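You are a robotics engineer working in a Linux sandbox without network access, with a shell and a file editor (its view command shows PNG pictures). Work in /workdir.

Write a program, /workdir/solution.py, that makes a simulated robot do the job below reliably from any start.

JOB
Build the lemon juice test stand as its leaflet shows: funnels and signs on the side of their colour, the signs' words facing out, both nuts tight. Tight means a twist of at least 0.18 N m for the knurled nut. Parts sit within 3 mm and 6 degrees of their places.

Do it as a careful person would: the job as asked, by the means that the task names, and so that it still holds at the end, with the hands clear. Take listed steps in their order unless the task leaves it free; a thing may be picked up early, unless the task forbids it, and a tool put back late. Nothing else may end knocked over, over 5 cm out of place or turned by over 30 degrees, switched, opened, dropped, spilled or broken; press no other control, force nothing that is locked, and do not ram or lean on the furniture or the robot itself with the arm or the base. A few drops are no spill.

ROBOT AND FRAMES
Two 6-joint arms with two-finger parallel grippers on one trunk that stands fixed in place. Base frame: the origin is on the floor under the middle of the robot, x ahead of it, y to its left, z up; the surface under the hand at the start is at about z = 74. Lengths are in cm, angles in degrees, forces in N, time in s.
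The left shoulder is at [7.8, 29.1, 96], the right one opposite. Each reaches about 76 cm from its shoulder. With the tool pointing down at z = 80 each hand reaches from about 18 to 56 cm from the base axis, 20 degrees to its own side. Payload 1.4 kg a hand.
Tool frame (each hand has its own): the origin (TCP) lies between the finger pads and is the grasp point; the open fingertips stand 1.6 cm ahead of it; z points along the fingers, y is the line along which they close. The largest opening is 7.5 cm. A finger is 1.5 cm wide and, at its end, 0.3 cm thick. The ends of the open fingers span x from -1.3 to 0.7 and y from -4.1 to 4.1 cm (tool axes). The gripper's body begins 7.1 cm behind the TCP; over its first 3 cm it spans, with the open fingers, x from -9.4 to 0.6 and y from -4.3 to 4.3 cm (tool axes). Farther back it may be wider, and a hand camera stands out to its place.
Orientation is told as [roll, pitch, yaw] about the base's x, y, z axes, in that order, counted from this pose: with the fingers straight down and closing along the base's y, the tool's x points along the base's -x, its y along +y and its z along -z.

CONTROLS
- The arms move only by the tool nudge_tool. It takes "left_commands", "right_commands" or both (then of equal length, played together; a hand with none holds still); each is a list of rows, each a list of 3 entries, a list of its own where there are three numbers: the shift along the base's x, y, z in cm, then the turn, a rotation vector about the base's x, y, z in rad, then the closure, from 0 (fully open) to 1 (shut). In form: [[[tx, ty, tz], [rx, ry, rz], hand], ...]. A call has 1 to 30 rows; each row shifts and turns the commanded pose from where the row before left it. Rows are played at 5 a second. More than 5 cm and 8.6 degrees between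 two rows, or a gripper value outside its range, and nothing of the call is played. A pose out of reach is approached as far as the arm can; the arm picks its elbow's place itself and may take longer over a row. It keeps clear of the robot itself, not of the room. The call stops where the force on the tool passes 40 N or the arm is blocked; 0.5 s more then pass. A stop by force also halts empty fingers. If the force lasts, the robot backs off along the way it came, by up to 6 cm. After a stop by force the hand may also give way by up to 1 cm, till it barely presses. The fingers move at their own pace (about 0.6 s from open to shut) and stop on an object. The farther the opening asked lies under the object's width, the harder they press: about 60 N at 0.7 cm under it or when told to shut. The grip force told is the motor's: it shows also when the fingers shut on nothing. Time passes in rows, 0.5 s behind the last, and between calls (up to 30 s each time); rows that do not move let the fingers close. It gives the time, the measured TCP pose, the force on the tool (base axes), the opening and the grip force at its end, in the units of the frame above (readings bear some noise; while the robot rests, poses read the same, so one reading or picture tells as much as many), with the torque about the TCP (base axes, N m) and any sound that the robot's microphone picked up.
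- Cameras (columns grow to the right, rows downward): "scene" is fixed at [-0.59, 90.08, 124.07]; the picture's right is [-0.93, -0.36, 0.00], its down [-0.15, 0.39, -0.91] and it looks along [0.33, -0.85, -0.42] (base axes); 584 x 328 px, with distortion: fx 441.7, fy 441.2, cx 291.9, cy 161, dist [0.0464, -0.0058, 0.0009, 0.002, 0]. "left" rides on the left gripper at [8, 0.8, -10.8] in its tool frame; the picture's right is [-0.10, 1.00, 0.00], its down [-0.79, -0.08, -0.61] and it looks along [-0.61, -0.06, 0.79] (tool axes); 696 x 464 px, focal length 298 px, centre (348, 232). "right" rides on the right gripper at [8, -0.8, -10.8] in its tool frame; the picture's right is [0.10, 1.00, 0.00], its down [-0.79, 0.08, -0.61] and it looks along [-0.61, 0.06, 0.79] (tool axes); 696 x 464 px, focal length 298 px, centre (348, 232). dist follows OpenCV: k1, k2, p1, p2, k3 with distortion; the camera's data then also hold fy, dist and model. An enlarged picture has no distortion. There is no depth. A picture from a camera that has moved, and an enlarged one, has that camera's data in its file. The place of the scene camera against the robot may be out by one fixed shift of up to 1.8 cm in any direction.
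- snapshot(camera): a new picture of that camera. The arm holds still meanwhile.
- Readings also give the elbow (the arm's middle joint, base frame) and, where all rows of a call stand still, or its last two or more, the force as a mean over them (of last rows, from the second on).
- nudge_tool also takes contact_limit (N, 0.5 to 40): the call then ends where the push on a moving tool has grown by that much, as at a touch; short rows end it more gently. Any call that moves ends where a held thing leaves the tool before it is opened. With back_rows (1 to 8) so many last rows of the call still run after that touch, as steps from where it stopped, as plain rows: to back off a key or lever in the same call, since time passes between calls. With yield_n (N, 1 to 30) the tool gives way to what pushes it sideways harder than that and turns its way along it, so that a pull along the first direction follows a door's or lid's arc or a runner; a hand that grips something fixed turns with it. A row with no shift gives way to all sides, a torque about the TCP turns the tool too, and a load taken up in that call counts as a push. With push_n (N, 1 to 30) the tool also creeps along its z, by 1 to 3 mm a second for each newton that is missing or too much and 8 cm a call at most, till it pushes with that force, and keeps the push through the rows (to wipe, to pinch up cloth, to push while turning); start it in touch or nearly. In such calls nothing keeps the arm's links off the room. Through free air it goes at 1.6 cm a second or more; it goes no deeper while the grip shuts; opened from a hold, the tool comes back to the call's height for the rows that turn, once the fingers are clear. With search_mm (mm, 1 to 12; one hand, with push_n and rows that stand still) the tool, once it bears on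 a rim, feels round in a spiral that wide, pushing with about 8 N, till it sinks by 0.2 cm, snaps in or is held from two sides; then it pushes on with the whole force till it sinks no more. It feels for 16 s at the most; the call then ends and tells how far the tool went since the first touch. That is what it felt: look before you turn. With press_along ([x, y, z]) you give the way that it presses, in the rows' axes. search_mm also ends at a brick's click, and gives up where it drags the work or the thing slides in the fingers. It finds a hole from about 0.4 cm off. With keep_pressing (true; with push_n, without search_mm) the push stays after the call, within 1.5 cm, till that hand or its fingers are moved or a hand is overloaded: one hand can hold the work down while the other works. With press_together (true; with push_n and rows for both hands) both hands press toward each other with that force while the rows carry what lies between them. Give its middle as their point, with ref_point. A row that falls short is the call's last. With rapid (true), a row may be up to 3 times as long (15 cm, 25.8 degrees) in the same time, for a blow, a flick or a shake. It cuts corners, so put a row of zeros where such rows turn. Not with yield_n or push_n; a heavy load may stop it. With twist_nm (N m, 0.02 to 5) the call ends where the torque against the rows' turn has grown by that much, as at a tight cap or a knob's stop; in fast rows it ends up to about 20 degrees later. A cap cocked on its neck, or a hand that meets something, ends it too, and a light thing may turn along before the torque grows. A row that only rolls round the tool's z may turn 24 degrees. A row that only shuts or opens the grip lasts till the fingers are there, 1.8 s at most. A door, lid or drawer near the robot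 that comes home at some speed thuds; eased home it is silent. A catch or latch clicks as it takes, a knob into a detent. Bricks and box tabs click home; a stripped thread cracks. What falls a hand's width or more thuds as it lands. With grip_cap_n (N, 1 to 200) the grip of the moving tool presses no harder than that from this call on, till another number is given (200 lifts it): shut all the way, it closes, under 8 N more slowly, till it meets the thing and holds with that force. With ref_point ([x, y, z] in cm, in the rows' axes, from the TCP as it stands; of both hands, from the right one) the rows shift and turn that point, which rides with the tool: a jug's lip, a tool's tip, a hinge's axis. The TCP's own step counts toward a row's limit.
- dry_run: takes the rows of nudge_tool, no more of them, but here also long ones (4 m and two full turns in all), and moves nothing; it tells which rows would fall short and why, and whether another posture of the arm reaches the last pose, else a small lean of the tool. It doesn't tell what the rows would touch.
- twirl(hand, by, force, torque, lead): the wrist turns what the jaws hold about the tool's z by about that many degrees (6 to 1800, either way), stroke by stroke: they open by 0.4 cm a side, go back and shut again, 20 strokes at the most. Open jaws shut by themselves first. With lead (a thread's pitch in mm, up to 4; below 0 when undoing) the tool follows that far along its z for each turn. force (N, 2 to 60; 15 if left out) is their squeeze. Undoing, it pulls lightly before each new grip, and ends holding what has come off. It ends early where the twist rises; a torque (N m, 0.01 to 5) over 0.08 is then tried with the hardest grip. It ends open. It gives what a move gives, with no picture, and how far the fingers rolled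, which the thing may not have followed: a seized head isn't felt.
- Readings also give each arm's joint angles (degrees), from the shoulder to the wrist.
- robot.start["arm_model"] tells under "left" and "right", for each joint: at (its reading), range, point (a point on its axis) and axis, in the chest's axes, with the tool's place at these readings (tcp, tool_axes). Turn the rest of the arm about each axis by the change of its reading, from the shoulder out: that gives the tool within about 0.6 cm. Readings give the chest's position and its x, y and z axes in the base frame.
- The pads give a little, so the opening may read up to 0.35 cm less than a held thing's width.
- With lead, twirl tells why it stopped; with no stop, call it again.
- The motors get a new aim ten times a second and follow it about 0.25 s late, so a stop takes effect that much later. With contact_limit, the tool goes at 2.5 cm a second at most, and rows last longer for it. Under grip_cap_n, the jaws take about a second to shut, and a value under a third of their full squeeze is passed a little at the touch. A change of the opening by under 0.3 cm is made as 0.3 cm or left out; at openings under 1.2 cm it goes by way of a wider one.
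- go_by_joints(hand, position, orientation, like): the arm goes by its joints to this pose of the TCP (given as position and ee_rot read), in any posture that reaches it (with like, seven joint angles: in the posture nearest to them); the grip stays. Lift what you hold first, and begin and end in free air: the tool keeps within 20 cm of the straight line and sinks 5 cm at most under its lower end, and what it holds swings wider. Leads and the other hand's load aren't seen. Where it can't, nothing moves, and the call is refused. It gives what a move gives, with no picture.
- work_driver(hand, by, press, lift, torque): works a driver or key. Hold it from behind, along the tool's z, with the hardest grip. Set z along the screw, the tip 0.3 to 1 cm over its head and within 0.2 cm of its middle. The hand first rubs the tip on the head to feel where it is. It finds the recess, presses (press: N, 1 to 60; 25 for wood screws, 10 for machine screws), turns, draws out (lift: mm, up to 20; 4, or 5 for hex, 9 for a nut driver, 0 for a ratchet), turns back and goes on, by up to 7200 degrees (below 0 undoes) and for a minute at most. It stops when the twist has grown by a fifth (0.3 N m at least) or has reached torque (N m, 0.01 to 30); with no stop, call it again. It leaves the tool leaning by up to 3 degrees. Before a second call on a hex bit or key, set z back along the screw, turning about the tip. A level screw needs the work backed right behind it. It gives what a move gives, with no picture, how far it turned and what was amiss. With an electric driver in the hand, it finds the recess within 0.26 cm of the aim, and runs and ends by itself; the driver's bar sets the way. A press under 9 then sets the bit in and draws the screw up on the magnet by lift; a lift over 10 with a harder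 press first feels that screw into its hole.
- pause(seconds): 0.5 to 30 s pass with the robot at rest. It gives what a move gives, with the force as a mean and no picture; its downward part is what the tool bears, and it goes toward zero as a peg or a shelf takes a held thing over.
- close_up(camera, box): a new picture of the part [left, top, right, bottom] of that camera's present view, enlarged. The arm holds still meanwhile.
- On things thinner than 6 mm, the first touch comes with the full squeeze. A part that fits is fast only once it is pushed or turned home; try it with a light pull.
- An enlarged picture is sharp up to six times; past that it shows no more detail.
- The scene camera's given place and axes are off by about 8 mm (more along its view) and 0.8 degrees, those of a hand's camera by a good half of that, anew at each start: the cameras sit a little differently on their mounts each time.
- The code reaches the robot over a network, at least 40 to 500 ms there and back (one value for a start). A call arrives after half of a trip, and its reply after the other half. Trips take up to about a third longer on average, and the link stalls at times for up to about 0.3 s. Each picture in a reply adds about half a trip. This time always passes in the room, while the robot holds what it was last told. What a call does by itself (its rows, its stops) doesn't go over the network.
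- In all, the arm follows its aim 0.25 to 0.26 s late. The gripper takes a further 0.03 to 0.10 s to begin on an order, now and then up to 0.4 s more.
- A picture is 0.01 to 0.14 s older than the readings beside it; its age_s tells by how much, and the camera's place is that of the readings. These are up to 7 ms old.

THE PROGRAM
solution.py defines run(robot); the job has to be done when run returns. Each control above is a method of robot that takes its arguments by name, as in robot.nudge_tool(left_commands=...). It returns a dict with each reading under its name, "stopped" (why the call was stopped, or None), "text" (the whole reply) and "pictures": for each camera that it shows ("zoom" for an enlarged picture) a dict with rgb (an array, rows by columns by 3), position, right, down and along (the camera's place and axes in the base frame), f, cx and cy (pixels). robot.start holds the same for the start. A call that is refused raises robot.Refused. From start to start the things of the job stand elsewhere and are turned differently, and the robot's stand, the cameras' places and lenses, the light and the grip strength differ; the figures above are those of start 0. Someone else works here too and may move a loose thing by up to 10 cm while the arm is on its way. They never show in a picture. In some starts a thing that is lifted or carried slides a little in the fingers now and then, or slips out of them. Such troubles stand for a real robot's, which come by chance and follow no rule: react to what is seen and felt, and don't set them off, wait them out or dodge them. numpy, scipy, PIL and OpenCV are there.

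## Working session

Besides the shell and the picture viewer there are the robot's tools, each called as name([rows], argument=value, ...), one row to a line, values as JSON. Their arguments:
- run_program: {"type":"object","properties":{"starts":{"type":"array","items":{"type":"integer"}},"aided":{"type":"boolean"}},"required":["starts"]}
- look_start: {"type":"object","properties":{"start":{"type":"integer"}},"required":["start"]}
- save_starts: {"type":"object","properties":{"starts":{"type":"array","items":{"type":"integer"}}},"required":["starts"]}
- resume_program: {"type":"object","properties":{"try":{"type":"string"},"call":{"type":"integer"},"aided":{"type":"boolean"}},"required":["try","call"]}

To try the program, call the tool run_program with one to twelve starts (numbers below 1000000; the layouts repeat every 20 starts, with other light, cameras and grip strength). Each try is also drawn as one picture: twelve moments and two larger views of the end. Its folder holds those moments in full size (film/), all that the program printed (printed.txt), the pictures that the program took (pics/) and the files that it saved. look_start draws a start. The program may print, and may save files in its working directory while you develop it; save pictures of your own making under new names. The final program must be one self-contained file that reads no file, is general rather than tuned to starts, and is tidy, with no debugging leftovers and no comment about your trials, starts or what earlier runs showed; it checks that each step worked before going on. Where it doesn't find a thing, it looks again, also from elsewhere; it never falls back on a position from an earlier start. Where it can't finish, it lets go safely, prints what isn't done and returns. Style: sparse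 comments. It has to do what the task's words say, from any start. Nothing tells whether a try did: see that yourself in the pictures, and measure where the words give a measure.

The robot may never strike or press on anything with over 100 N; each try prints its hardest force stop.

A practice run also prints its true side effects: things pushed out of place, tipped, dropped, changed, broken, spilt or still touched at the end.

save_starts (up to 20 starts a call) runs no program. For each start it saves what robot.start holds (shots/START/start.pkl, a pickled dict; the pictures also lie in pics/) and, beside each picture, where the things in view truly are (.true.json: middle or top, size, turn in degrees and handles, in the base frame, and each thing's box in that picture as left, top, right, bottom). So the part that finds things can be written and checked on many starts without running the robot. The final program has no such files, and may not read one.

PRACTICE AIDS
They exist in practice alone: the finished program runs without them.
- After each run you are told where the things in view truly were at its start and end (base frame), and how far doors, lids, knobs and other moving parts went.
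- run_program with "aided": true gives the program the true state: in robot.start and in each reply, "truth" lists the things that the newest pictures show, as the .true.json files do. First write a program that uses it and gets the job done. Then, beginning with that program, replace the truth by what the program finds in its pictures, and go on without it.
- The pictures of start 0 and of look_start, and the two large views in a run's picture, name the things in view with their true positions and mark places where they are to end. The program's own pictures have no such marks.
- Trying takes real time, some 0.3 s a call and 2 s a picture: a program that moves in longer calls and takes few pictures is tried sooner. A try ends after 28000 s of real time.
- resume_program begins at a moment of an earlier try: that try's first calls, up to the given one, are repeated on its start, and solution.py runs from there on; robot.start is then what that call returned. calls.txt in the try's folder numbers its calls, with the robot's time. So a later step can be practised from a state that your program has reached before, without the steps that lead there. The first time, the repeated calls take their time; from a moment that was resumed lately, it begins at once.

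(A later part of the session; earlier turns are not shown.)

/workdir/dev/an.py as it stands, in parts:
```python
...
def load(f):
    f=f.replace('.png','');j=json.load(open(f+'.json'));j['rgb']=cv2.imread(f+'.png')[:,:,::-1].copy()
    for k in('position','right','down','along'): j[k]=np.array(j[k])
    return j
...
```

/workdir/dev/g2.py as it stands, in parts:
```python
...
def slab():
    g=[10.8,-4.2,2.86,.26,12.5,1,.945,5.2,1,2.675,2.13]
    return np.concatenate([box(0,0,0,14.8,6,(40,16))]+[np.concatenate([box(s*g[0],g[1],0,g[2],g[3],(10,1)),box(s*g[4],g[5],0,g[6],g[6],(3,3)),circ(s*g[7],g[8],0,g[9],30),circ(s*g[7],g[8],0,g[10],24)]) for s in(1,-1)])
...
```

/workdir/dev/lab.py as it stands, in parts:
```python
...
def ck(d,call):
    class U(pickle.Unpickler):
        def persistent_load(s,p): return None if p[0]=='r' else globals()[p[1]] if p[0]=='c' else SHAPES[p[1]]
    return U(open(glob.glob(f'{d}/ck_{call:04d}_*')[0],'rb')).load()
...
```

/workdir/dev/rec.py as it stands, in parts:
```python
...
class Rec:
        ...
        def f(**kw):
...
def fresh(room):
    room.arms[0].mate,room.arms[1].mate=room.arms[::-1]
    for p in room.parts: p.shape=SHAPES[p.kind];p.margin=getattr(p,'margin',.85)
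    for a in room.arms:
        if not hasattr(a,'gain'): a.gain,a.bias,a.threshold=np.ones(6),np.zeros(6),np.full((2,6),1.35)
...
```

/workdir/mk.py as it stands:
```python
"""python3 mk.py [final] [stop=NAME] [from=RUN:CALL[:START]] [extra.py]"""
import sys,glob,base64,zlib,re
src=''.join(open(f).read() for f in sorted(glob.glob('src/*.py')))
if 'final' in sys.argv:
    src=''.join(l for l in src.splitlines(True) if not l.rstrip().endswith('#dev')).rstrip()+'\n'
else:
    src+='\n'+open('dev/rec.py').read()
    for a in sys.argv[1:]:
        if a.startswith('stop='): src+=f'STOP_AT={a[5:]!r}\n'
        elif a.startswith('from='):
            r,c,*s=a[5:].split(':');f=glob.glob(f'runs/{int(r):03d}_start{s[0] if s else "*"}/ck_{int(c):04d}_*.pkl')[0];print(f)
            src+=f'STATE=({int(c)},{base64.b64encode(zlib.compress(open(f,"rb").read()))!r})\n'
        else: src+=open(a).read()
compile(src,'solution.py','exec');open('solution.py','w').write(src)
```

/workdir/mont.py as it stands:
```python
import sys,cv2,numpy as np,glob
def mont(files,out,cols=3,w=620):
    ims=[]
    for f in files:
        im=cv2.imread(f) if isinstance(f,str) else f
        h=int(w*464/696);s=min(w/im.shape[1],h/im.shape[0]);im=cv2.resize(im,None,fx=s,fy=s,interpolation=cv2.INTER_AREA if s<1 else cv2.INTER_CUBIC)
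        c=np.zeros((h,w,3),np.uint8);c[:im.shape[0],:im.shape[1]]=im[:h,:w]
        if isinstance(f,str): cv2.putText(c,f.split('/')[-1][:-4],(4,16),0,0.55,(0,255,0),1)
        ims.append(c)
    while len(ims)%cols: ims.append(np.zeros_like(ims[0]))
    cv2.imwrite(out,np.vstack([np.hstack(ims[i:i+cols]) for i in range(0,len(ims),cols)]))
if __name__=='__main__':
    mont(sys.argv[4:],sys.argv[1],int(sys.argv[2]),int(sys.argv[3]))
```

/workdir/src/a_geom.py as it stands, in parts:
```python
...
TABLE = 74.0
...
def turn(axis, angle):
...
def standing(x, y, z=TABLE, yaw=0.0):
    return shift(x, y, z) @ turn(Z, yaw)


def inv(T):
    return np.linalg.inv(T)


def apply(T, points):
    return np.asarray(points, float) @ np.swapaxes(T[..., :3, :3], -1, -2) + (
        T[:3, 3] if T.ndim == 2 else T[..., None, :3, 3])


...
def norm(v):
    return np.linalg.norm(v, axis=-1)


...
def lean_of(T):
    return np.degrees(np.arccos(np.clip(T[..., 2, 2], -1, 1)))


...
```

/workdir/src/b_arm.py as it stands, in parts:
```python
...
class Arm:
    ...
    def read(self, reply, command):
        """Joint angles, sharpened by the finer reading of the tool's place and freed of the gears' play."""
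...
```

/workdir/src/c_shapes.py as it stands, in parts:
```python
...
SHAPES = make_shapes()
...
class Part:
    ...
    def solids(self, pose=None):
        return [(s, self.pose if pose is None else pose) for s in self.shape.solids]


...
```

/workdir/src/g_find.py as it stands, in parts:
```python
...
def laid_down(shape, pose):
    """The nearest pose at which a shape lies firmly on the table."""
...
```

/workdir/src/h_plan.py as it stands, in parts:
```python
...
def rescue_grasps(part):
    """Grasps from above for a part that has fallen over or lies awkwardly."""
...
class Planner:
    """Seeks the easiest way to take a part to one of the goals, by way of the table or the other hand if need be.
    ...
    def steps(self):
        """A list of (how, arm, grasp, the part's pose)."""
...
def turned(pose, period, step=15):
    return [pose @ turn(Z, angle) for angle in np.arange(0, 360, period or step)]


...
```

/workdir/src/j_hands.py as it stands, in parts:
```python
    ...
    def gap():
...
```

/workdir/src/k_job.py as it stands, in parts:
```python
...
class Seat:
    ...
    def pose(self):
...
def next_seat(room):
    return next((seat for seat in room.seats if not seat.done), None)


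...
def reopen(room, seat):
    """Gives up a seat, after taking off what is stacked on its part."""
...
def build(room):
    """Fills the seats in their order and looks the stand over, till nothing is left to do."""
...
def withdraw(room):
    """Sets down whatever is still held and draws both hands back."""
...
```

```bash
cd /workdir && python3 mk.py from=52:303:160 stop=bridge0 && cat > dev/q2.py <<'E'
# true yaw of funnels/sieves over time, against what the program noted
import pickle,glob,sys,numpy as np
for d in sorted(glob.glob(f'runs/{int(sys.argv[1]):03d}_start*')):
    L=pickle.load(open(d+'/log.pkl','rb'));cks={int(f.split('ck_')[1][:4]):f.split('_')[-1][:-4] for f in glob.glob(d+'/ck_*')};last={};slab=None;out=[]
    for c,l in enumerate(L):
        for t in (l and l[2].get('truth')) or []:
            if 'slab' in t['name']: slab=t
            if slab and t['centre'][2]>87 and t['tilt']<3 and ('funnel' in t['name'] and 'bridge' not in t['name'] and t['centre'][2]<88.05 or 'sieve' in t['name'] and 91<t['centre'][2]<91.35):
                a=np.radians(slab['yaw']);side='r' if np.dot(np.subtract(t['centre'],slab['centre'])[:2],[np.cos(a),np.sin(a)])>0 else 'b'
                per=90 if 'sieve' in t['name'] else 360;y=round((t['yaw']-slab['yaw']+per/2)%per-per/2);k=('S' if per==90 else 'F')+side
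                if last.get(k)!=y: out.append(f'{k}{y:+d}');last[k]=y
        if c in cks and last: out.append('|'+cks[c]+'|')
    print(d[5:],' '.join(out))
E
python3 dev/q2.py 52; grep -a "TURN" runs/052_start15[67]/say.txt | cut -c1-120
```

```text
runs/052_start160/ck_0303_post-1.pkl
runs/052_start156/say.txt:    TURN red funnel [-0.4  -0.9  -0.25] 0.5
runs/052_start156/say.txt:    TURN blue funnel [-0.41  2.47  1.02] 0.2
runs/052_start156/say.txt:    TURN cone [-0.75 -0.12 -0.19] 0.2
runs/052_start156/say.txt:    TURN cone [0.17 0.55 0.47] 0.2
runs/052_start157/say.txt:    TURN red funnel [ 0.39 -0.  ] 0.6
runs/052_start157/say.txt:    TURN blue funnel [-0.03] 0.2
runs/052_start157/say.txt:    TURN red funnel [ 0.01  0.24 -0.  ] 0.7
runs/052_start157/say.txt:    TURN blue funnel [-0.18] 0.2
runs/052_start157/say.txt:    TURN red funnel [0.92 0.1  0.03] 0.1
runs/052_start157/say.txt:    TURN blue funnel [ 0.24  0.04 -0.04] 0.2
runs/052_start157/say.txt:    TURN cone [-0.08  0.18 -0.61] 0.0
runs/052_start157/say.txt:    TURN cone [ 0.01 -0.25 -0.5 ] 0.1Traceback (most recent call last):
  File "/workdir/dev/q2.py", line 8, in <module>
    if slab and t['centre'][2]>87 and t['tilt']<3 and ('funnel' in t['name'] and 'bridge' not in t['name'] and t['centre'][2]<88.05 or 'sieve' in t['name'] and 91<t['centre'][2]<91.35):
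                                      ~^^^^^^^^
KeyError: 'tilt'
```

resume_program(try="052_start160", call=303)

```text
start 160: the program ran to its end; ended at 646 s after 95 calls; force stops 0; side effects: none; picture: runs/053_start160/film.png
truly, at the start (base frame, cm): marble slab middle [44.0, 4.0, 75.1], turned -101.0 degrees; funnel bridge middle [30.9, 4.5, 74.6], turned -90.0 degrees; square post middle [52.0, 36.6, 81.4], turned -79.0 degrees; test glass middle [27.8, 44.2, 77.8], turned -43.0 degrees; blue sign middle [47.8, 27.7, 77.7], turned -79.0 degrees; blue funnel middle [66.7, -37.2, 76.7], turned -74.0 degrees; pip sieve middle [36.3, -21.1, 75.6], turned 177.0 degrees; reamer cone middle [21.5, 0.7, 76.7], turned 163.0 degrees; square post middle [53.3, 29.5, 81.4], turned -79.0 degrees; test glass middle [27.2, 35.1, 77.8], turned 159.0 degrees; red sign middle [46.1, 36.3, 77.7], turned -79.0 degrees; red funnel middle [53.4, -21.8, 76.7], turned -118.0 degrees; pip sieve middle [30.1, -34.3, 75.6], turned -23.0 degrees; reamer cone middle [40.6, -33.1, 76.7], turned -130.0 degrees; knurled nut middle [35.6, 23.3, 74.8], turned -103.0 degrees; knurled nut middle [23.8, 7.9, 74.8], turned 1.0 degrees
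truly, at the end (base frame, cm): marble slab middle [44.0, 4.0, 75.1], turned -101.0 degrees; funnel bridge middle [45.0, 3.7, 87.0], turned -101.0 degrees; square post middle [47.3, 16.0, 81.6], turned -101.0 degrees; test glass middle [45.9, 8.9, 79.3], turned -99.0 degrees; blue sign middle [41.9, 15.3, 77.5], turned -101.0 degrees; blue funnel middle [66.7, -37.2, 76.7], turned -74.0 degrees; pip sieve middle [36.3, -21.1, 75.6], turned 177.0 degrees; reamer cone middle [24.5, -24.8, 76.7], turned -170.0 degrees; square post middle [42.7, -8.6, 81.6], turned -101.0 degrees; test glass middle [44.0, -1.2, 79.3], turned 119.0 degrees; red sign middle [37.9, -5.8, 77.5], turned -101.0 degrees; red funnel middle [53.4, -21.8, 76.7], turned -118.0 degrees; pip sieve middle [30.1, -34.3, 75.6], turned -23.0 degrees; reamer cone middle [40.6, -33.1, 76.7], turned -130.0 degrees; knurled nut middle [35.6, 23.3, 74.8], turned -103.0 degrees; knurled nut middle [23.8, 7.9, 74.8], turned 1.0 degrees
```

```bash
cd /workdir && sed -i "s/t\['tilt'\]/t.get('tilt',0)/" dev/q2.py && python3 dev/q2.py 52; grep -a "TURN" runs/050_start13[36]/say.txt | cut -c1-120; grep -a -A22 "^[0-9.]* [0-9]* \(blue\|red\) funnel \[('seat" runs/050_start136/say.txt | grep -a "funnel \[\|probe\|down\|seen\|result\|held" | cut -c1-130
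```

```text
052_start156 Fr+0 |funnel1| Fb+0 |funnel-1| Sr+0 Fr-1 |sieve1| Sb-1 |sieve-1| Sr-1 |cone1| |cone-1|
052_start157 Fr+1 |funnel1| Fb+0 |funnel-1| Sr-1 Fr+0 |sieve1| Sb-1 |sieve-1| Sr+0 Fr+1 |cone1| Sb+0 |cone-1|
052_start158 Fr+0 |funnel1| Fb-1 |funnel-1| Fr+1 Sr+0 |sieve1| Sb+0 |sieve-1| Sr-1 |cone1| Sb-1 |cone-1|
052_start159 Fr+0 |funnel1| Fb+0 |funnel-1| Sr-1 Fr+1 |sieve1| Sb-1 Sb+0 |sieve-1| |cone1| Sb-1 |cone-1|
052_start160 
052_start161 Fr+0 |funnel1| Fb+0 |funnel-1| Sr+0 |sieve1| Sb+0 |sieve-1| |cone1| Sb+1 Sb+0 |cone-1|
052_start162 Fr+0 |funnel1| Fb+0 |funnel-1| Fr+1 Sr+0 |sieve1| Sb+0 |sieve-1| |cone1| |cone-1|
052_start163 Fr+1 |funnel1| Fb+0 |funnel-1| Sr-1 Fr+0 |sieve1| Sb-1 |sieve-1| Sr+0 Fr+1 |cone1| Sb+0 Sb-1 |cone-1|
runs/050_start133/say.txt:    TURN red funnel [-2.35 -0.   -0.01] 3.8
runs/050_start133/say.txt:    TURN blue funnel [ 1.54 -0.29 -0.01] 1.7
runs/050_start133/say.txt:    TURN cone [-0.24  0.05  0.17] 0.6
runs/050_start133/say.txt:    TURN cone [-0.14 -0.14  0.27] 0.0
runs/050_start136/say.txt:    TURN red funnel [-0.37 -1.22 -0.53] 0.4
runs/050_start136/say.txt:    TURN blue funnel [0.25 0.58 0.81] 0.2
runs/050_start136/say.txt:    TURN sieve [-0.55  9.44 -5.97] 0.0
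runs/050_start136/say.txt:    TURN sieve [-0.01  0.38 -1.68] 0.3
runs/050_start136/say.txt:    TURN red funnel [ 0.03 -0.62  0.38] 0.9
runs/050_start136/say.txt:    TURN blue funnel [-4.67 -3.13 -4.06] 0.8
runs/050_start136/say.txt:    TURN cone [-0.09  0.05  0.43] 0.2
runs/050_start136/say.txt:    TURN cone [0.13 0.43 0.47] 3.9
1526.5 620 red funnel [('seat', 'right', 35, [50.18,  6.14]))]
    held red funnel 0.73 0.62 118 [ 0.    0.01  0.   -0.06  0.05 -0.  ] 
    held red funnel 0.74 0.7 118 [-0.    0.    0.   -0.01 -0.01  0.01] 
    probe 2.4 [ 0.05  0.03  2.04 -0.46  0.43  0.28]
    down [-0.04  0.08  0.12 -0.74  1.11 -0.17]
    held red funnel 0.79 0.77 99 [-0.01  0.01 -0.01 -0.04 -0.08  0.02] 
    seen [ 0.18 -0.02  0.07 -0.7   1.47 -0.32] 0.0
    result [ 0.43 -0.06 -0.11  0.03  0.07 -0.55] True
1568.3 644 blue funnel [('pick', 'right', 7, [ 55.86, -28.1 ])), ('table', 'right', 7, [29.5, -5. ])), ('pick', 'left', 35, [29.5,
1634.7 671 blue funnel [('seat', 'left', 33, [49.7 , 16.62]))]
    held blue funnel 0.75 0.68 106 [ 0.02 -0.01 -0.    0.04  0.1   0.18] 
    held blue funnel 0.72 0.68 106 [-0.   -0.    0.   -0.01 -0.06  0.09] 
    probe 2.4 [-0.01  0.02  1.82  0.52  0.81  0.04]
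    down [ 0.36 -0.09  0.02  0.42  0.32  0.09]
    held blue funnel 0.76 0.74 86 [-0.01 -0.01 -0.    0.   -0.07  0.11] 
    seen [ 0.23 -0.08 -0.    0.5  -0.05  0.18] 0.0
    result [ 0.24 -0.01 -0.13  0.06 -0.01  0.36] True
```

```bash
cd /workdir && for d in runs/04[4-9]_start* runs/05[02]_start*; do grep -a "DROP\|found again\|NoWay:\|Lost:" $d/say.txt 2>/dev/null | grep -a -A2 DROP | grep -av "^--" | tr -s ' ' | tr '\n' ';' | sed "s|^|${d#runs/} |" | cut -c1-260 | awk 'NF>1'; done; ls -d runs/04[4-9]_start* runs/05[02]_start* | wc -l
```

```text
044_start74  DROP glass [39.48 24.54 80.76]; found again glass 1.09 [32. 21.82 75.99] 89;<run_path>.NoWay: no grasp gets the bridge to its place;
047_start84  DROP glass [44.66 33.98 80.1 ]; found again glass 1.09 [39.86 38.74 77.82] 0; DROP bridge [32.87 15.78 81.91]; found again bridge 1.24 [32.65 15.46 74.6 ] 0; DROP nut [22.14 -1.69 77.18]; found again nut 1.41 [22.24 -1.65 75.23] 0;
047_start88  DROP sieve [36.26 -0.22 76.78]; found again sieve 1.24 [35.81 0.06 75.8 ] 0; found again sieve 1.24 [40.87 -6.92 75.47] 0;
047_start91  DROP nut [35.3 -5.67 77.03]; found again nut 1.39 [35.26 -5.46 75.03] 0; DROP sieve [ 50.35 -22.98 83.96]; found again sieve 1.48 [ 51.03 -23.31 75.41] 0;
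047_start93  DROP nut [40.41 9.67 81.31]; found again nut 1.48 [39.62 8.7 74.92] 0;
047_start94  DROP blue funnel [ 60.7 -41.74 77.71]; found again blue funnel 1.1 [ 61.48 -41.85 76.79] 59; found again cone 1.47 [ 24.47 -33.68 76.5 ] 0;
048_start110  DROP blue funnel [36.44 17.84 84.58]; found again blue funnel 0.77 [31.96 14.92 76.87] 58; found again blue funnel 0.78 [31.87 14.88 77.15] 59;
048_start119  DROP cone [36.1 -6.56 78.42]; found again cone 1.25 [35.54 -6.77 76.68] 0;
050_start133  DROP nut [45.2 29.56 76.56]; found again nut 1.36 [44.3 36.25 74.78] 0; found again red funnel 1.09 [61.96 8.24 87.87] 0;
050_start134  DROP cone [ 43.57 -29.69 84.62]; found again cone 1.22 [ 42.11 -35.34 76.39] 0;
050_start135  DROP sieve [37.31 -6.72 76.58]; found again sieve 1.3 [37.09 -6.54 75.12] 179;<run_path>.NoWay: no grasp gets the sieve to its place;
052_start157  DROP sieve [ 41.84 -25.83 83.33]; found again sieve 1.23 [ 41.31 -25.92 75.44] 0; DROP sieve [ 43.41 -25.86 89.22]; found again sieve 1.34 [ 43.42 -26.01 75.38] 0;
052_start159  DROP sieve [37.63 -0.64 76.47]; found again sieve 1.31 [37.29 -0.36 75.67] 0;
052_start162  DROP bridge [47.83 7.91 87.21]; found again bridge 1.34 [47.84 8.52 87.08] 0;
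70
```

```bash
cd /workdir && cat > dev/r3.py <<'E'
# fallen-part planner Monte Carlo on real checkpoints: r3.py HALF SEED N kind:lean ...
exec(open('/workdir/dev/lab.py').read())
say=lambda *a:None
half,seed,N=map(int,sys.argv[1:4]);rng=np.random.default_rng(seed)
runs={}
for d in sorted(glob.glob('/workdir/runs/05[02]_start*')+glob.glob('/workdir/runs/049_start*')):
    if glob.glob(d+'/ck_*cone1*'): runs[int(d.split('start')[1])%20]=d
for spec in sys.argv[4:]:
    kind,lean=spec.split(':');lean=float(lean);res=collections.Counter();t0=time.time()
    for k in range(N):
        d=runs[sorted(runs)[rng.integers(len(runs))]];rooms=[]
        for f in sorted(glob.glob(d+'/ck_*')):
            room=ck(d,int(f.split('ck_')[1][:4]));seat=next_seat(room)
            if seat and seat.kind==kind: rooms.append(room)
        room=rooms[rng.integers(len(rooms))];seat=next_seat(room)
        for q in room.parts: q.shape=SHAPES[q.kind]
        T=seat.pose();p=min([p for p in room.parts if (p.kind,p.colour)==(seat.kind,seat.colour) and not p.done],key=lambda p:norm(p.pose[:2,3]-T[:2,3]));P0=p.pose
        for _ in range(500):
            xy=P0[:2,3]+rng.uniform(0,.6)*(T[:2,3]-P0[:2,3])+rng.normal(size=2)*5
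            P=standing(*xy,TABLE+3,rng.uniform(0,360))@turn(X,lean)@turn(Z,rng.uniform(0,360)*(kind in('funnel','sieve','cone')))@inv(p.shape.middle);P=laid_down(p.shape,P);S=apply(P,p.shape.skin)
            if S[:,0].min()>room.table[0]+1 and S[:,0].max()<72 and room.table[2]+1<S[:,1].min() and S[:,1].max()<room.table[3]-1 and min(s.gap(U,S,3).min() for s,U in room.solids([p])+room.fixtures)>0: break
        else: continue
        p.pose=P;p.keyed=kind!='cone';goals=turned(T,30 if p.kind=='cone' else p.shape.period);r='NOWAY';pl=[]
        for margin,free in ((.85,0),(.85,4),(.4,0)):
            p.margin=margin;parts=room.parts;loose=sorted([q for q in parts if q is not p and not q.done and q.kind not in('slab','rack','sign')],key=lambda q:norm(q.pose[:2,3]-p.pose[:2,3]))
            room.parts=[q for q in parts if q not in loose[:free]]
            try: pl=Planner(room,p,goals).steps();r='way' if free else 'ok' if margin>.5 else 'tight';break
            except NoWay: pass
            finally: room.parts=parts
        res[r]+=1
        if r=='NOWAY' or '-v' in os.environ.get('V',''): print('  ',d[-12:],kind,round(lean_of(P)),(P@p.shape.middle)[:2,3],'axis',P[:3,2],'gap %.1f'%min(s.gap(U,S,9).min() for s,U in room.solids([p])+room.fixtures),len(rescue_grasps(p)),r,' '.join(f'{h[0]}{a.name[0].upper()}{180-lean_of(g.pose):.0f}/{180-lean_of(P_@g.pose):.0f}' for h,a,g,P_ in pl),flush=True)
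    print(spec,dict(res),round(time.time()-t0),flush=True)
E
(OMP_NUM_THREADS=1 timeout 570 python3 dev/r3.py 0 1 10 nut:90 nut:180 sieve:155 cone:110 > v/r0.txt 2>&1 &) ; OMP_NUM_THREADS=1 timeout 570 python3 dev/r3.py 1 2 10 glass:88 post:90 sign:90 funnel:58 funnel:180 > v/r1.txt 2>&1; sleep 3; cat v/r0.txt v/r1.txt
```

```text
   052_start159 nut 90 [36.43 -0.18] axis [-1. -0. -0.] gap 8.3 96 NOWAY 
glass:88 {'ok': 10} 58
   049_start120 post 90 [51.6   7.72] axis [0.28 0.96 0.  ] gap 0.3 24 NOWAY 
   050_start133 post 90 [69.31 23.6 ] axis [-0.1  -0.99  0.  ] gap 0.0 24 NOWAY 
   049_start128 post 90 [63.13 21.17] axis [-0.17 -0.99  0.  ] gap 2.6 24 NOWAY 
   052_start162 post 90 [48.2  25.58] axis [-0.97 -0.24  0.  ] gap 0.1 24 NOWAY 
   050_start145 post 90 [67.76 -2.6 ] axis [0.01 1.   0.  ] gap 0.6 24 NOWAY 
   050_start155 post 90 [66.71  7.66] axis [-0.03 -1.    0.  ] gap 1.0 24 NOWAY 
post:90 {'NOWAY': 6, 'ok': 3, 'tight': 1} 27
   052_start158 sign 90 [42.11 20.02] axis [-0.79 -0.62  0.  ] gap 0.1 24 NOWAY 
sign:90 {'ok': 9, 'NOWAY': 1} 29
funnel:58 {'ok': 10} 21
funnel:180 {'ok': 10} 205
```

```bash
cd /workdir && cat > dev/x_reopen.py <<'E'
def resumed(room):
    fresh(room)
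    try: reopen(room,[s for s in room.seats if s.kind=='funnel'][-1]);build(room)
    except (Trouble,Lost): say(traceback.format_exc())
    withdraw(room)
E
ls runs/052_start163/ck_*cone-1* runs/049_start131/ck_*cone-1*; python3 mk.py from=52:$(ls runs/052_start163/ck_*cone-1* | sed 's/.*ck_\([0-9]*\)_.*/\1/'):163 dev/x_reopen.py
```

```text
runs/049_start131/ck_1000_cone-1.pkl
runs/052_start163/ck_1055_cone-1.pkl
runs/052_start163/ck_1055_cone-1.pkl
```

resume_program(try="052_start163", call=1055, aided=true)

```text
start 163: the program ran to its end; ended at 2313 s after 133 calls; force stops 0; side effects: none; picture: runs/054_start163/film.png
truly, at the start (base frame, cm): marble slab middle [58.3, -2.9, 75.1], turned -76.0 degrees; funnel bridge middle [38.9, -14.5, 74.6], turned -91.0 degrees; square post middle [62.1, 32.5, 81.4], turned -74.0 degrees; test glass middle [36.4, 6.2, 77.8], turned 34.0 degrees; blue sign middle [58.7, 23.2, 77.7], turned -74.0 degrees; blue funnel middle [63.3, -38.7, 76.7], turned -70.0 degrees; pip sieve middle [48.3, -27.5, 75.6], turned -89.0 degrees; reamer cone middle [38.7, -35.2, 76.7], turned -153.0 degrees; square post middle [64.1, 25.5, 81.4], turned -74.0 degrees; test glass middle [43.0, 16.4, 77.8], turned 123.0 degrees; red sign middle [56.3, 31.7, 77.7], turned -74.0 degrees; red funnel middle [60.0, -25.2, 76.7], turned -87.0 degrees; pip sieve middle [49.4, -47.3, 75.6], turned 26.0 degrees; reamer cone middle [35.6, -44.3, 76.7], turned 27.0 degrees; knurled nut middle [46.4, 27.3, 74.8], turned 107.0 degrees; knurled nut middle [36.8, 34.8, 74.8], turned -94.0 degrees
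truly, at the end (base frame, cm): marble slab middle [58.3, -2.9, 75.1], turned -76.0 degrees; funnel bridge middle [59.2, -2.6, 87.0], turned -75.0 degrees; square post middle [56.2, 9.5, 81.6], turned -78.0 degrees; test glass middle [60.6, -7.7, 79.3], turned 3.0 degrees; blue sign middle [51.5, 6.6, 77.5], turned -75.0 degrees; blue funnel middle [57.1, 2.1, 87.9], turned -75.0 degrees; pip sieve middle [60.7, -7.6, 91.2], turned -76.0 degrees; reamer cone middle [60.7, -7.6, 92.7], turned -75.0 degrees; square post middle [62.4, -14.7, 81.6], turned -168.0 degrees; test glass middle [58.0, 2.4, 79.3], turned 122.0 degrees; red sign middle [56.9, -14.3, 77.5], turned -76.0 degrees; red funnel middle [59.7, -7.9, 87.9], turned -75.0 degrees; pip sieve middle [58.1, 2.4, 91.2], turned 105.0 degrees; reamer cone middle [58.1, 2.3, 92.7], turned 105.0 degrees; knurled nut middle [62.4, -14.7, 88.4], turned 14.0 degrees; knurled nut middle [56.2, 9.5, 88.4], turned -159.0 degrees
```

```bash
cd /workdir && grep -a "^[0-9.]* [0-9]* \|REOPEN\|TROUBLE\|result\|seen" runs/054_start163/say.txt | cut -c1-200; cat src/i_survey.py src/f_calib.py
```

```text
    REOPEN funnel on the blue side [ 0.33 -0.04  0.04  0.19 -0.06 -0.26]
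    REOPEN sieve on the blue side [-0.07 -0.02 -0.    0.67  0.17 90.6 ]
    REOPEN cone on the blue side [-0.22  0.1   0.01  0.44 -0.78 89.57]
0 1056 cone [('pick', 'left', 42, [58.31,  1.85])), ('seat', 'left', 42, [42. ,  6.5]))]
    see cone 0.78 0.7 72 [-0.27  0.27  0.02 -0.29  0.17 -0.02]
    came [-0.1  -0.01 -0.01  0.06  0.54 -0.  ]
     trim 1 [ 0.04 -0.02  0.04 -0.01  0.26  0.06]
    width 4.7
    held cone 0.9 0.82 62 [-0.04 -0.    0.01  0.09 -0.21 -0.29] 
    held cone 0.9 0.8 111 [-0.03 -0.01  0.02  0.08 -0.26 -0.02] 
2088.0 1066 cone [('seat', 'left', 42, [42. ,  6.5]))]
    held cone 0.89 0.79 111 [-0.01 -0.    0.01  0.09 -0.19 -0.  ] 
    set [ 0.34 -0.21  0.09 -0.55 -0.74  0.07]
    see cone 0.83 0.71 122 [ 0.04  0.01  0.06 -0.37  0.07  0.12]
    see cone 0.83 0.71 122 [ 0.04  0.01 -0.02 -0.38  0.07  0.12]
2103.4 1074 sieve [('pick', 'right', 49, [58.52,  1.76])), ('seat', 'right', 49, [43.5, -7. ]))]
    see sieve 0.79 0.71 149 [-0.43  0.01 -0.1   0.26 -0.01  0.88]
    came [-0.24 -0.13 -0.55 -0.64  0.9  -0.11]
     trim 1 [-0.1   0.01 -0.41 -0.25  0.41 -0.09]
    sank [-0.09  0.01 -0.03 -0.1   0.14 -0.09]
    width 1.26
    held sieve 0.86 0.66 118 [-0.18  0.02 -0.1  -0.35 -0.39  0.33] 
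    held sieve 0.82 0.61 121 [ 0.   -0.   -0.   -0.02  0.02 -0.  ] 
2126.2 1085 sieve [('seat', 'right', 49, [43.5, -7. ]))]
    held sieve 0.78 0.66 121 [ 0.    0.    0.   -0.03  0.   -0.01] 
    set [ 0.22  0.09  0.02  0.42 -0.51 -0.14]
    see sieve 0.81 0.71 150 [ 0.07  0.1   0.06  0.38 -0.02  0.48]
    see sieve 0.81 0.72 150 [ 0.07  0.1   0.06  0.38 -0.02  0.41]
2142.1 1093 blue funnel [('pick', 'right', 35, [58.57,  1.8 ])), ('seat', 'right', 35, [58.24,  1.84]))]
    see blue funnel 0.77 0.61 154 [-0.21  0.02 -0.07  0.42 -0.19 -0.02]
    came [-0.12 -0.14 -0.22 -0.56  0.32 -0.11]
     trim 1 [ 0.02  0.02 -0.12 -0.15 -0.1  -0.04]
    width 1.31
    held blue funnel 0.77 0.68 98 [ 0.08  0.   -0.04 -0.14 -0.42  0.36] 
    held blue funnel 0.75 0.66 117 [ 0.02 -0.   -0.01 -0.01  0.09  0.02] 
2156.9 1102 blue funnel [('seat', 'right', 35, [58.24,  1.84]))]
    held blue funnel 0.73 0.61 115 [-0.01  0.    0.01 -0.03 -0.05 -0.01] 
    base bridge 0.74 0.59 205 [-0.05 -0.2  -0.02  0.12  0.11  0.25]
    came [ 0.05  0.02  2.82 -0.03 -0.1   0.03]
     trim 0 [-0.05 -0.02 -0.41 -0.04  0.13 -0.  ]
    held blue funnel 0.72 0.65 115 [-0.01  0.    0.01 -0.02 -0.05  0.05] 
    base bridge 0.75 0.64 199 [-0.02  0.07  0.    0.04 -0.03  0.05]
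     trim 4 [-0.02 -0.02 -0.45 -0.36 -0.04 -0.05]
    probe 2.4 [ 0.04 -0.    2.08  0.07  0.53  0.03]
    wiggle [-0.18  0.    0.6  -0.26  1.72  0.1 ]
    down [ 0.21  0.12 -0.02  0.16  1.06 -0.09]
    held blue funnel 0.8 0.78 94 [-0.06 -0.01 -0.02  0.04 -0.48  0.1 ] 
    base bridge 0.81 0.74 142 [ 0.04  0.09 -0.   -0.02  0.07 -0.08]
    seen [ 0.2   0.02  0.03  0.32  0.52 -0.13] 0.0
    TRUE [('funnel bridge', [59.3, -2.6, 87.0], -75.0, 0), ('blue funnel', [57.2, 2.2, 87.9], -76.0, 1), ('red funnel', [59.8, -7.9, 87.9], -75.0, 0)]
    see blue funnel 0.75 0.63 150 [ 0.06  0.04 -0.01  0.39 -0.06 -0.15]
    see blue funnel 0.75 0.63 150 [ 0.06  0.04 -0.01  0.38 -0.06 -0.15]
    result [ 0.26  0.02 -0.01  0.15 -0.53 -0.32] True
    TRUE [('funnel bridge', [59.2, -2.6, 87.0], -76.0, 0), ('blue funnel', [57.1, 2.2, 87.9], -76.0, 0), ('red funnel', [59.7, -7.9, 87.9], -75.0, 0)]
2182.3 1124 sieve [('pick', 'right', 49, [43.78, -6.88])), ('seat', 'right', 49, [58.45,  1.78]))]
    see sieve 0.78 0.53 151 [ 0.   -0.22 -0.1   0.3   0.15  1.55]
    came [-0.3  -0.31 -0.21 -0.61  0.73 -0.39]
     trim 2 [ 0.13  0.05  0.23  0.41 -0.71 -0.15]
    width 1.25
    held sieve 0.84 0.78 116 [-0.03  0.01  0.   -0.15 -0.15  0.36] 
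    held sieve 0.81 0.74 116 [-0.    0.   -0.    0.01  0.01  0.04] 
2198.2 1134 sieve [('seat', 'right', 48, [58.45,  1.78]))]
    held sieve 0.8 0.61 116 [-0.    0.    0.    0.14 -0.01  0.13] 
    base blue funnel 0.87 0.69 81 [-0.1  -0.14 -0.05 -0.15  0.08  0.14]
    came [ 0.12 -0.06  1.23 -0.37  0.39  0.13]
     trim 1 [-0.08 -0.01 -0.19  0.15 -0.49 -0.28]
    held sieve 0.8 0.66 116 [ 0.   -0.   -0.    0.   -0.    0.02] 
    base blue funnel 0.85 0.83 83 [ 0.05 -0.09  0.    0.08 -0.02 -0.05]
     trim 1 [-0.01 -0.03 -0.26  0.26 -0.39 -0.11]
    probe 1.0 [-0.02 -0.04  0.15 -0.8   1.25  0.1 ]
    down [-0.02 -0.04  0.15 -0.85  1.3   0.1 ]
    held sieve 0.85 0.8 116 [-0.    0.    0.   -0.06 -0.13  0.07] 
    base blue funnel 0.54 0.45 55 [ 0.14 -0.01  0.17 -0.18  0.18  0.12]
    seen [-0.04 -0.03 -0.03 -0.54  1.    0.11] 0.0
    TRUE [('pip sieve', [60.8, -7.6, 91.2], -76.0, 0), ('pip sieve', [58.2, 2.5, 91.2], 104.0, 2)]
    see sieve 0.8 0.73 145 [-0.21  0.24  0.09  0.38 -0.11  1.58]
    see sieve 0.8 0.72 145 [-0.21  0.24  0.06  0.38 -0.11  1.57]
    result [-0.25  0.13 -0.03  0.21 -0.39 91.55] True
    TRUE [('pip sieve', [60.7, -7.6, 91.2], -76.0, 0), ('pip sieve', [58.1, 2.4, 91.2], 104.0, 0)]
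2224.0 1151 cone [('pick', 'left', 42, [42.39,  6.29])), ('seat', 'left', 42, [58.31,  1.69]))]
    see cone 0.83 0.62 122 [-0.05  0.02  0.01 -0.3   0.12  0.02]
    came [-0.31  0.23 -0.33  0.43  0.74  0.24]
     trim 1 [-0.02  0.03 -0.11 -0.21  0.01  0.22]
    width 4.7
    held cone 0.87 0.73 113 [ 0.   -0.01  0.    0.29 -0.27 -0.13] 
    held cone 0.89 0.78 113 [-0.   -0.    0.    0.03 -0.03 -0.02] 
2244.7 1161 cone [('seat', 'left', 42, [58.31,  1.69]))]
    held cone 0.93 0.9 113 [ 0.01  0.   -0.01  0.03  0.04  0.06] 
    socket [0.96 0.31 0.26]
2257.0 1165 cone [('seat', 'left', 42, [58.31,  1.69]))]
    held cone 0.88 0.74 113 [-0.01 -0.01  0.02  0.04  0.05 -0.01] 
    base sieve 0.81 0.73 126 [-0.07  0.14 -0.03 -1.06  0.04 -0.16]
    came [-0.11 -0.19  3.13  0.17  0.32 -0.27]
     trim 1 [-0.05  0.   -0.22 -0.54  0.13 -0.25]
    held cone 0.91 0.89 113 [ 0.    0.    0.   -0.01 -0.07 -0.01] 
    base sieve 0.89 0.86 84 [ 0.01  0.01  0.02  0.01 -0.02 -0.  ]
     trim 0 [ 0.01 -0.01 -0.27 -0.59  0.24 -0.22]
    probe 2.8 [-0.05  0.01  1.6   1.25  1.04  0.2 ]
    down [-0.13  0.05  0.13  1.33  0.98 -0.05]
    held cone 0.9 0.9 64 [ 0.    0.   -0.01 -0.04  0.03  0.01] 
    base sieve 0.9 0.86 76 [-0.1   0.01 -0.02  0.12 -0.06  0.  ]
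    seen [-0.03  0.04  0.16  1.26  1.06 -0.03] 0.0
    TRUE [('reamer cone', [60.7, -7.6, 92.7], -75.0, 0), ('reamer cone', [58.1, 2.3, 92.8], 105.0, 2)]
    see cone 0.79 0.7 74 [ 0.08 -0.06  0.02 -0.19  0.04  0.18]
    see cone 0.79 0.7 74 [ 0.07 -0.05 -0.16 -0.21  0.02  0.18]
    result [ 0.06 -0.06  0.05  0.2   0.74 90.01] True
    TRUE [('reamer cone', [60.7, -7.6, 92.7], -75.0, 0), ('reamer cone', [58.1, 2.3, 92.7], 105.0, 0)]
    see red funnel 0.57 0.48 81 [-0.05  0.14 -0.12  0.11 -0.01  0.37]
    see red funnel 0.73 0.59 80 [ 0.04  0.02 -0.08  0.03 -0.15 -0.36]
    see red funnel 0.66 0.57 94 [ 0.13  0.01 -0.09 -0.2  -0.17 -0.93]
    TURN red funnel [ 0.37 -0.36 -0.93] 0.3
    see blue funnel 0.69 0.56 62 [-0.33  0.15 -0.1  -0.01 -0.06  0.89]
    see blue funnel 0.75 0.66 64 [-0.31  0.08 -0.09 -0.05 -0.07 -0.05]
    see blue funnel 0.79 0.72 66 [-0.09  0.18 -0.25 -0.1  -0.21 -0.16]
    TURN blue funnel [ 0.89 -0.05 -0.16] 0.1
    see cone 0.72 0.65 84 [-0.05  0.05 -0.06  0.13  0.1   0.58]
    see cone 0.67 0.55 79 [-0.05  0.04  0.02  0.04  0.   -0.64]
    see cone 0.65 0.52 76 [ 0.01  0.19 -0.01  0.02  0.    0.24]
    TURN cone [ 0.58 -0.64  0.24] 0.2
    see cone 0.77 0.66 73 [ 0.1  -0.12 -0.06  0.04  0.08  1.02]
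    see cone 0.62 0.53 78 [ 0.08 -0.16 -0.05  0.01  0.02  0.36]
    see cone 0.64 0.54 77 [-0.03  0.01 -0.04  0.   -0.02 -0.11]
    TURN cone [ 1.02  0.36 -0.1 ] 0.0
    see blue sign 0.97 0.95 71 [ 0.05  0.1  -0.02 -0.    0.1  -0.82]
    CHECK blue sign True 0.97 0.95 71 43
    see nut 0.65 0.62 85 [ 0.06  0.07 -0.15 -0.01  0.03  0.  ]
    CHECK nut True 0.65 0.62 85 32
    see nut 0.74 0.71 86 [ 0.15  0.16 -0.08  0.04  0.01 -0.  ]
    CHECK nut True 0.74 0.71 86 36
    see glass 0.6 0.55 109 [-0.3   0.18  0.23  0.07  0.17  0.  ]
    CHECK glass True 0.6 0.55 109 42
    see glass 0.64 0.56 102 [-0.2   0.05  0.27  0.18  0.22 -0.  ]
    CHECK glass True 0.64 0.56 102 42
# ---------------------------------------------------------------- the first look round

LOOSE = (("funnel", "red", 1), ("funnel", "blue", 1), ("cone", None, 2), ("sieve", None, 2), ("nut", None, 2), ("glass", None, 2))


def look_from(room, x, y, z, tilt):
    """Both hands go to a place high over the table, mirrored, and take a picture."""
    paths = {}
    for arm in room.arms:
        postures = arm.joints(shift(x, np.arange(y, 0, -2) * arm.side, z) @ pointing(0, tilt))
        centres, radii = room.balls(arm, postures, FULL_OPENING)
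        gaps = np.min([wall.distance(centres) - radii for wall, _ in room.walls], (0, 2))
        paths[arm] = arm.with_lead(arm.timed([postures[np.argmax(gaps > TRAVEL_GAP)]], 3))
    send(paths)
    return [room.look(arm) for arm in room.arms]


def calibrate_on_slab(room):
    views, sightings = [], []

    def add(view):
        views.append(view)
        fit = slab_in(view)
        if fit:
            sightings.append((view, view.inverse @ fit.pose))

    for count, place in enumerate(((25, 27, 107, 0), (33, 25, 109, 25), (30, 18, 108, 12), (36, 20, 104, 20))):
        if count < 2 or len(sightings) < 2:
            for view in look_from(room, *place):
                add(view)
    if not sightings:
        raise Trouble("the slab is nowhere to be seen")
    slab = calibrate(room.arms, sightings, {})
    room.fixtures.append((block((slab[0, 3] + 4, 120), (-70, 70), (60, 108)), np.eye(4)))
    for arm in room.arms:
        room.park(arm.mate)
        for q in telling_postures(room, arm, slab, 7):
            room.travel(arm, q)
            add(room.look(arm))
    room.park(room.arms[1])
    own = {arm: [view for view in views if view.arm is arm] for arm in room.arms}
    slab = calibrate(room.arms, sightings, {arm: fingers_in(own[arm]) for arm in room.arms})
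    say('calibrated', len(sightings), slab[:2, 3], yaw_of(slab), [a.errors for a in room.arms]) #dev
    for view in views:
        tool = view.arm.tool_at(view.posture)
        view.set_pose(tool @ view.arm.camera_mount())
        view.hands = hand_solids(tool, FULL_OPENING)
    for arm in room.arms:
        arm.wood = wood_of(own[arm])
    return slab, views


def take_stock(room, slab, views):
    """Lists the parts that the views show; gives the leaflet's stand, and tells if no part is missing."""
    front, back, right, left = room.table
    area, top = (front + 0.5, min(back, front + 58), right + 1, left - 1), (front + 1, back - 1, right + 1, left - 1)
    room.parts = [Part("slab", slab)]
    leaflet = [(Solid(SHAPES["leaflet"].solids[0].corners * 1.04), find_leaflet(views, slab) @ shift(-0.5, 0, -0.3))]
    bridge = find_bridge(views, area, room.solids() + leaflet)
    if bridge is not None:
        room.parts.append(Part("bridge", bridge))
    for kind, colour, count in LOOSE:
        if kind == "sieve":
            rack = find_rack(views, area, room.solids() + leaflet)
            if rack is not None:
                room.parts += [Part("rack", rack)] + [Part(k, rack @ T, c) for k, c, T in rack_seats()]
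        poses = find_loose(views, Part(kind, None, colour), area, top, room.solids() + leaflet, count)
        room.parts += [Part(kind, pose, colour) for pose in poses]
    return leaflet, len(room.parts) == 17


def survey(room):
    slab, views = calibrate_on_slab(room)
    rounds = (((-24, 18, 100, 0), (-24, 40, 100, 0), (-14, 38, 102, 14)), ((-30, 30, 102, -10), (-12, 20, 104, 25), (-10, 42, 104, 35)))
    room.walls = walls(*np.clip(find_table(views)[2:], (-60, 43), (-43, 60)))
    for places in rounds:
        for ahead, y, z, tilt in places:
            views += look_from(room, np.clip(slab[0, 3] + ahead, 25, 42), y, z, tilt)
        room.table = find_table(views)
        room.walls = walls(*room.table[2:])
        fixtures, complete = take_stock(room, slab, views)
        if complete:
            break
    room.fixtures = fixtures
    say('stock', np.array(room.table), [(p.name, p.pose[:2, 3], round(float(yaw_of(p.pose)))) for p in room.parts]) #dev


# ---------------------------------------------------------------- calibration on the slab

ERROR_SIZES = np.array([2.0] * 6 + [0.7] * 3 + [0.4] * 3 + [0.5] * 3)


def from_above(view, image, z, xs, ys):
    """The image as it lies on the level z, rows along x, and where that is in plain view."""
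    points = np.stack(np.broadcast_arrays(xs[:, None], ys[None, :], z), -1)
    uv = view.project(points)
    return sample(image, uv), view.inside(uv) & (apply(view.inverse, points)[..., 2] > 5)


def chroma(rgb):
    log = np.log(rgb.astype(np.float32) + 8)
    return np.stack([log[..., 0] - log[..., 1], log[..., 2] - log[..., 1], log[..., 1]], -1)


def slab_in(view):
    """The slab as one view shows it, found by its red and its blue ring."""
    cell = 0.3
    xs, ys = np.arange(22, 85, cell), np.arange(-35, 40, cell)
    tint, seen = from_above(view, chroma(view.smooth()), TABLE + SLAB_TOP, xs, ys)
    r = cell * np.hypot(*np.mgrid[-14:15, -14:15])
    band, around = np.abs(r - 2.4) < 0.4, (r < 1.4) | ((r > 3.3) & (r < 4))
    kernel = (band / band.sum() - around / around.sum()).astype(np.float32)
    peaks = []
    for strength in (tint[..., 0], tint[..., 1] - tint[..., 0]):
        score = cv2.filter2D(strength, -1, kernel) * ndimage.binary_erosion(seen, iterations=8)
        i, j = np.nonzero((score == ndimage.maximum_filter(score, 13)) & (score > 0.08))
        peaks.append([(score[a, b], np.array([xs[a], ys[b]])) for a, b in zip(i, j)])
    pairs = [(min(s, t), red, blue) for (s, red), (t, blue) in itertools.product(*peaks)
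             if abs(norm(red - blue) - 2 * RING_X) < 1.6]
    for _, red, blue in sorted(pairs, key=lambda pair: -pair[0])[:3]:
        yaw = np.degrees(np.arctan2(*(red - blue)[::-1]))
        guess = standing(*(red + blue) / 2, TABLE, yaw) @ shift(y=-ROW_Y)
        sight = guess[:3, 3] - view.eye
        spread = np.diag([0.25, 0.25, 0.25, 2.5, 2.5, 1.5])
        spread[:3, 2] = sight * 0.05
        fit = Fit(SHAPES["slab"], guess, spread, [view])
        if fit.match > 0.55 and fit.count > 170:
            return fit
    return None


def fingers_in(views):
    """The tool's pose in its camera, from the fingertips in the mean of several pictures."""
    first = views[0]
    arm = first.arm
    picture = dict(rgb=np.mean([v.rgb for v in views], 0), f=first.f, cx=first.centre[0] + 0.5, cy=first.centre[1] + 0.5)
    view = View(picture, arm, [])
    view.set_pose(arm.mount)
    shape = Shape([PALM], [finger_edges(FULL_OPENING)], None)
    fit = Fit(shape, np.eye(4), spread_in(arm.mount, np.eye(4), ERROR_SIZES[9:]), [view])
    return inv(arm.mount) @ fit.pose if fit.match > 0.5 else None


def calibrate(arms, sightings, fingers):
    """Sets the arms' errors so that all sightings agree on one level slab, and returns its pose."""
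    def slab_by(view, seen, errors):
        return view.arm.tool_at(view.posture, errors) @ view.arm.camera_mount(errors) @ seen

    def residuals(x):
        errors = dict(zip(arms, x[3:].reshape(2, 15)))
        slab = standing(x[0], x[1], TABLE, x[2])
        found = np.array([slab_by(view, seen, errors[view.arm]) for view, seen in sightings])
        out = [(step_to(slab, found) / [0.08, 0.08, 0.08, 0.3, 0.3, 0.15]).ravel()]
        for arm in arms:
            out.append(errors[arm] / ERROR_SIZES)
            if fingers.get(arm) is not None:
                tips = shift(z=1.0)
                out.append(step_to(tips, arm.camera_mount(errors[arm]) @ fingers[arm] @ tips) / [0.03, 0.03, 0.03, 1, 1.5, 0.3])
        return np.concatenate(out)

    first = slab_by(*sightings[0], sightings[0][0].arm.errors)
    x = np.r_[first[:2, 3], yaw_of(first), arms[0].errors, arms[1].errors]
    x = least_squares(residuals, least_squares(residuals, x).x, loss="soft_l1", f_scale=2).x
    for arm, errors in zip(arms, x[3:].reshape(2, 15)):
        arm.errors = errors
    return standing(x[0], x[1], TABLE, x[2])


def telling_postures(room, arm, slab, count):
    """Views of the slab that tell most about the arm's errors, in a short order."""
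    q = room.viewpoints(arm, apply(slab, [0, 0, SLAB_TOP]), (30, 56), 6000)
    q = q[(np.abs(q[:, 0]) < 65) & (q[:, 1] > -15)]
    cameras = arm.tool_at(q) @ arm.camera_mount()
    ends = apply(inv(cameras) @ slab, grid((-14.8, 14.8), (-6, 6), [SLAB_TOP]))
    uv = ends[..., :2] / ends[..., 2:]
    good = (np.abs(uv) < [1.05, 0.7]).all((1, 2)) & (uv[..., 1].max(1) < -0.05) & (uv[..., 1].min(1) > -0.68)
    good &= cameras[:, 2, 3] - TABLE > 0.5 * norm(cameras[:, :3, 3] - slab[:3, 3])
    q, seen = q[good], inv(cameras[good]) @ slab
    if not len(q):
        return []
    slopes = [step_to(slab, arm.tool_at(q, e) @ arm.camera_mount(e) @ seen) for e in arm.errors + np.diag(ERROR_SIZES) / 10]
    J = np.stack(slopes, -1) * 10 / np.array([0.08, 0.08, 0.08, 0.3, 0.3, 0.15])[:, None]
    gains, known, chosen = np.swapaxes(J, 1, 2) @ J, np.eye(15), []
    for _ in range(count):
        best = np.linalg.slogdet(known + gains)[1].argmax()
        known = known + gains[best]
        gains[np.abs(q - q[best]).max(1) < 12] = 0
        chosen.append(q[best])
    return sorted(chosen, key=lambda posture: posture[5])
```

```bash
cd /workdir && python3 mk.py && cat dev/stat.py
```

```text
import sys,re,glob
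for d in sum([sorted(glob.glob(f'/workdir/runs/{int(a):03d}_start*')) for a in sys.argv[1:]],[]):
    out=[];kind=None;n=[];dep=0
    for l in open(d+'/say.txt'):
        m=re.match(r'[\d.]+ (\d+) (?:red |blue )?(\w+) \[\(\'(\w+)\', \'(\w)\w+\', (\d+)',l)
        if m:
            if n and (len(n)>1): out.append(f'{kind}@{call}{arm}:'+','.join(n))
            call,kind,arm=m[1],m[2],m[4].upper()+m[5];n=[]
        if l.startswith('    probe'): dep=float(l.split()[1])
        if l.startswith('    seen'):
            v=[float(x) for x in re.findall(r'-?\d+\.\d*',l)];n.append(f'{v[2]-dep:+.2f}' if v[2]>.3 else 'in')
    print(d.split('/')[-1],' '.join(out))
```

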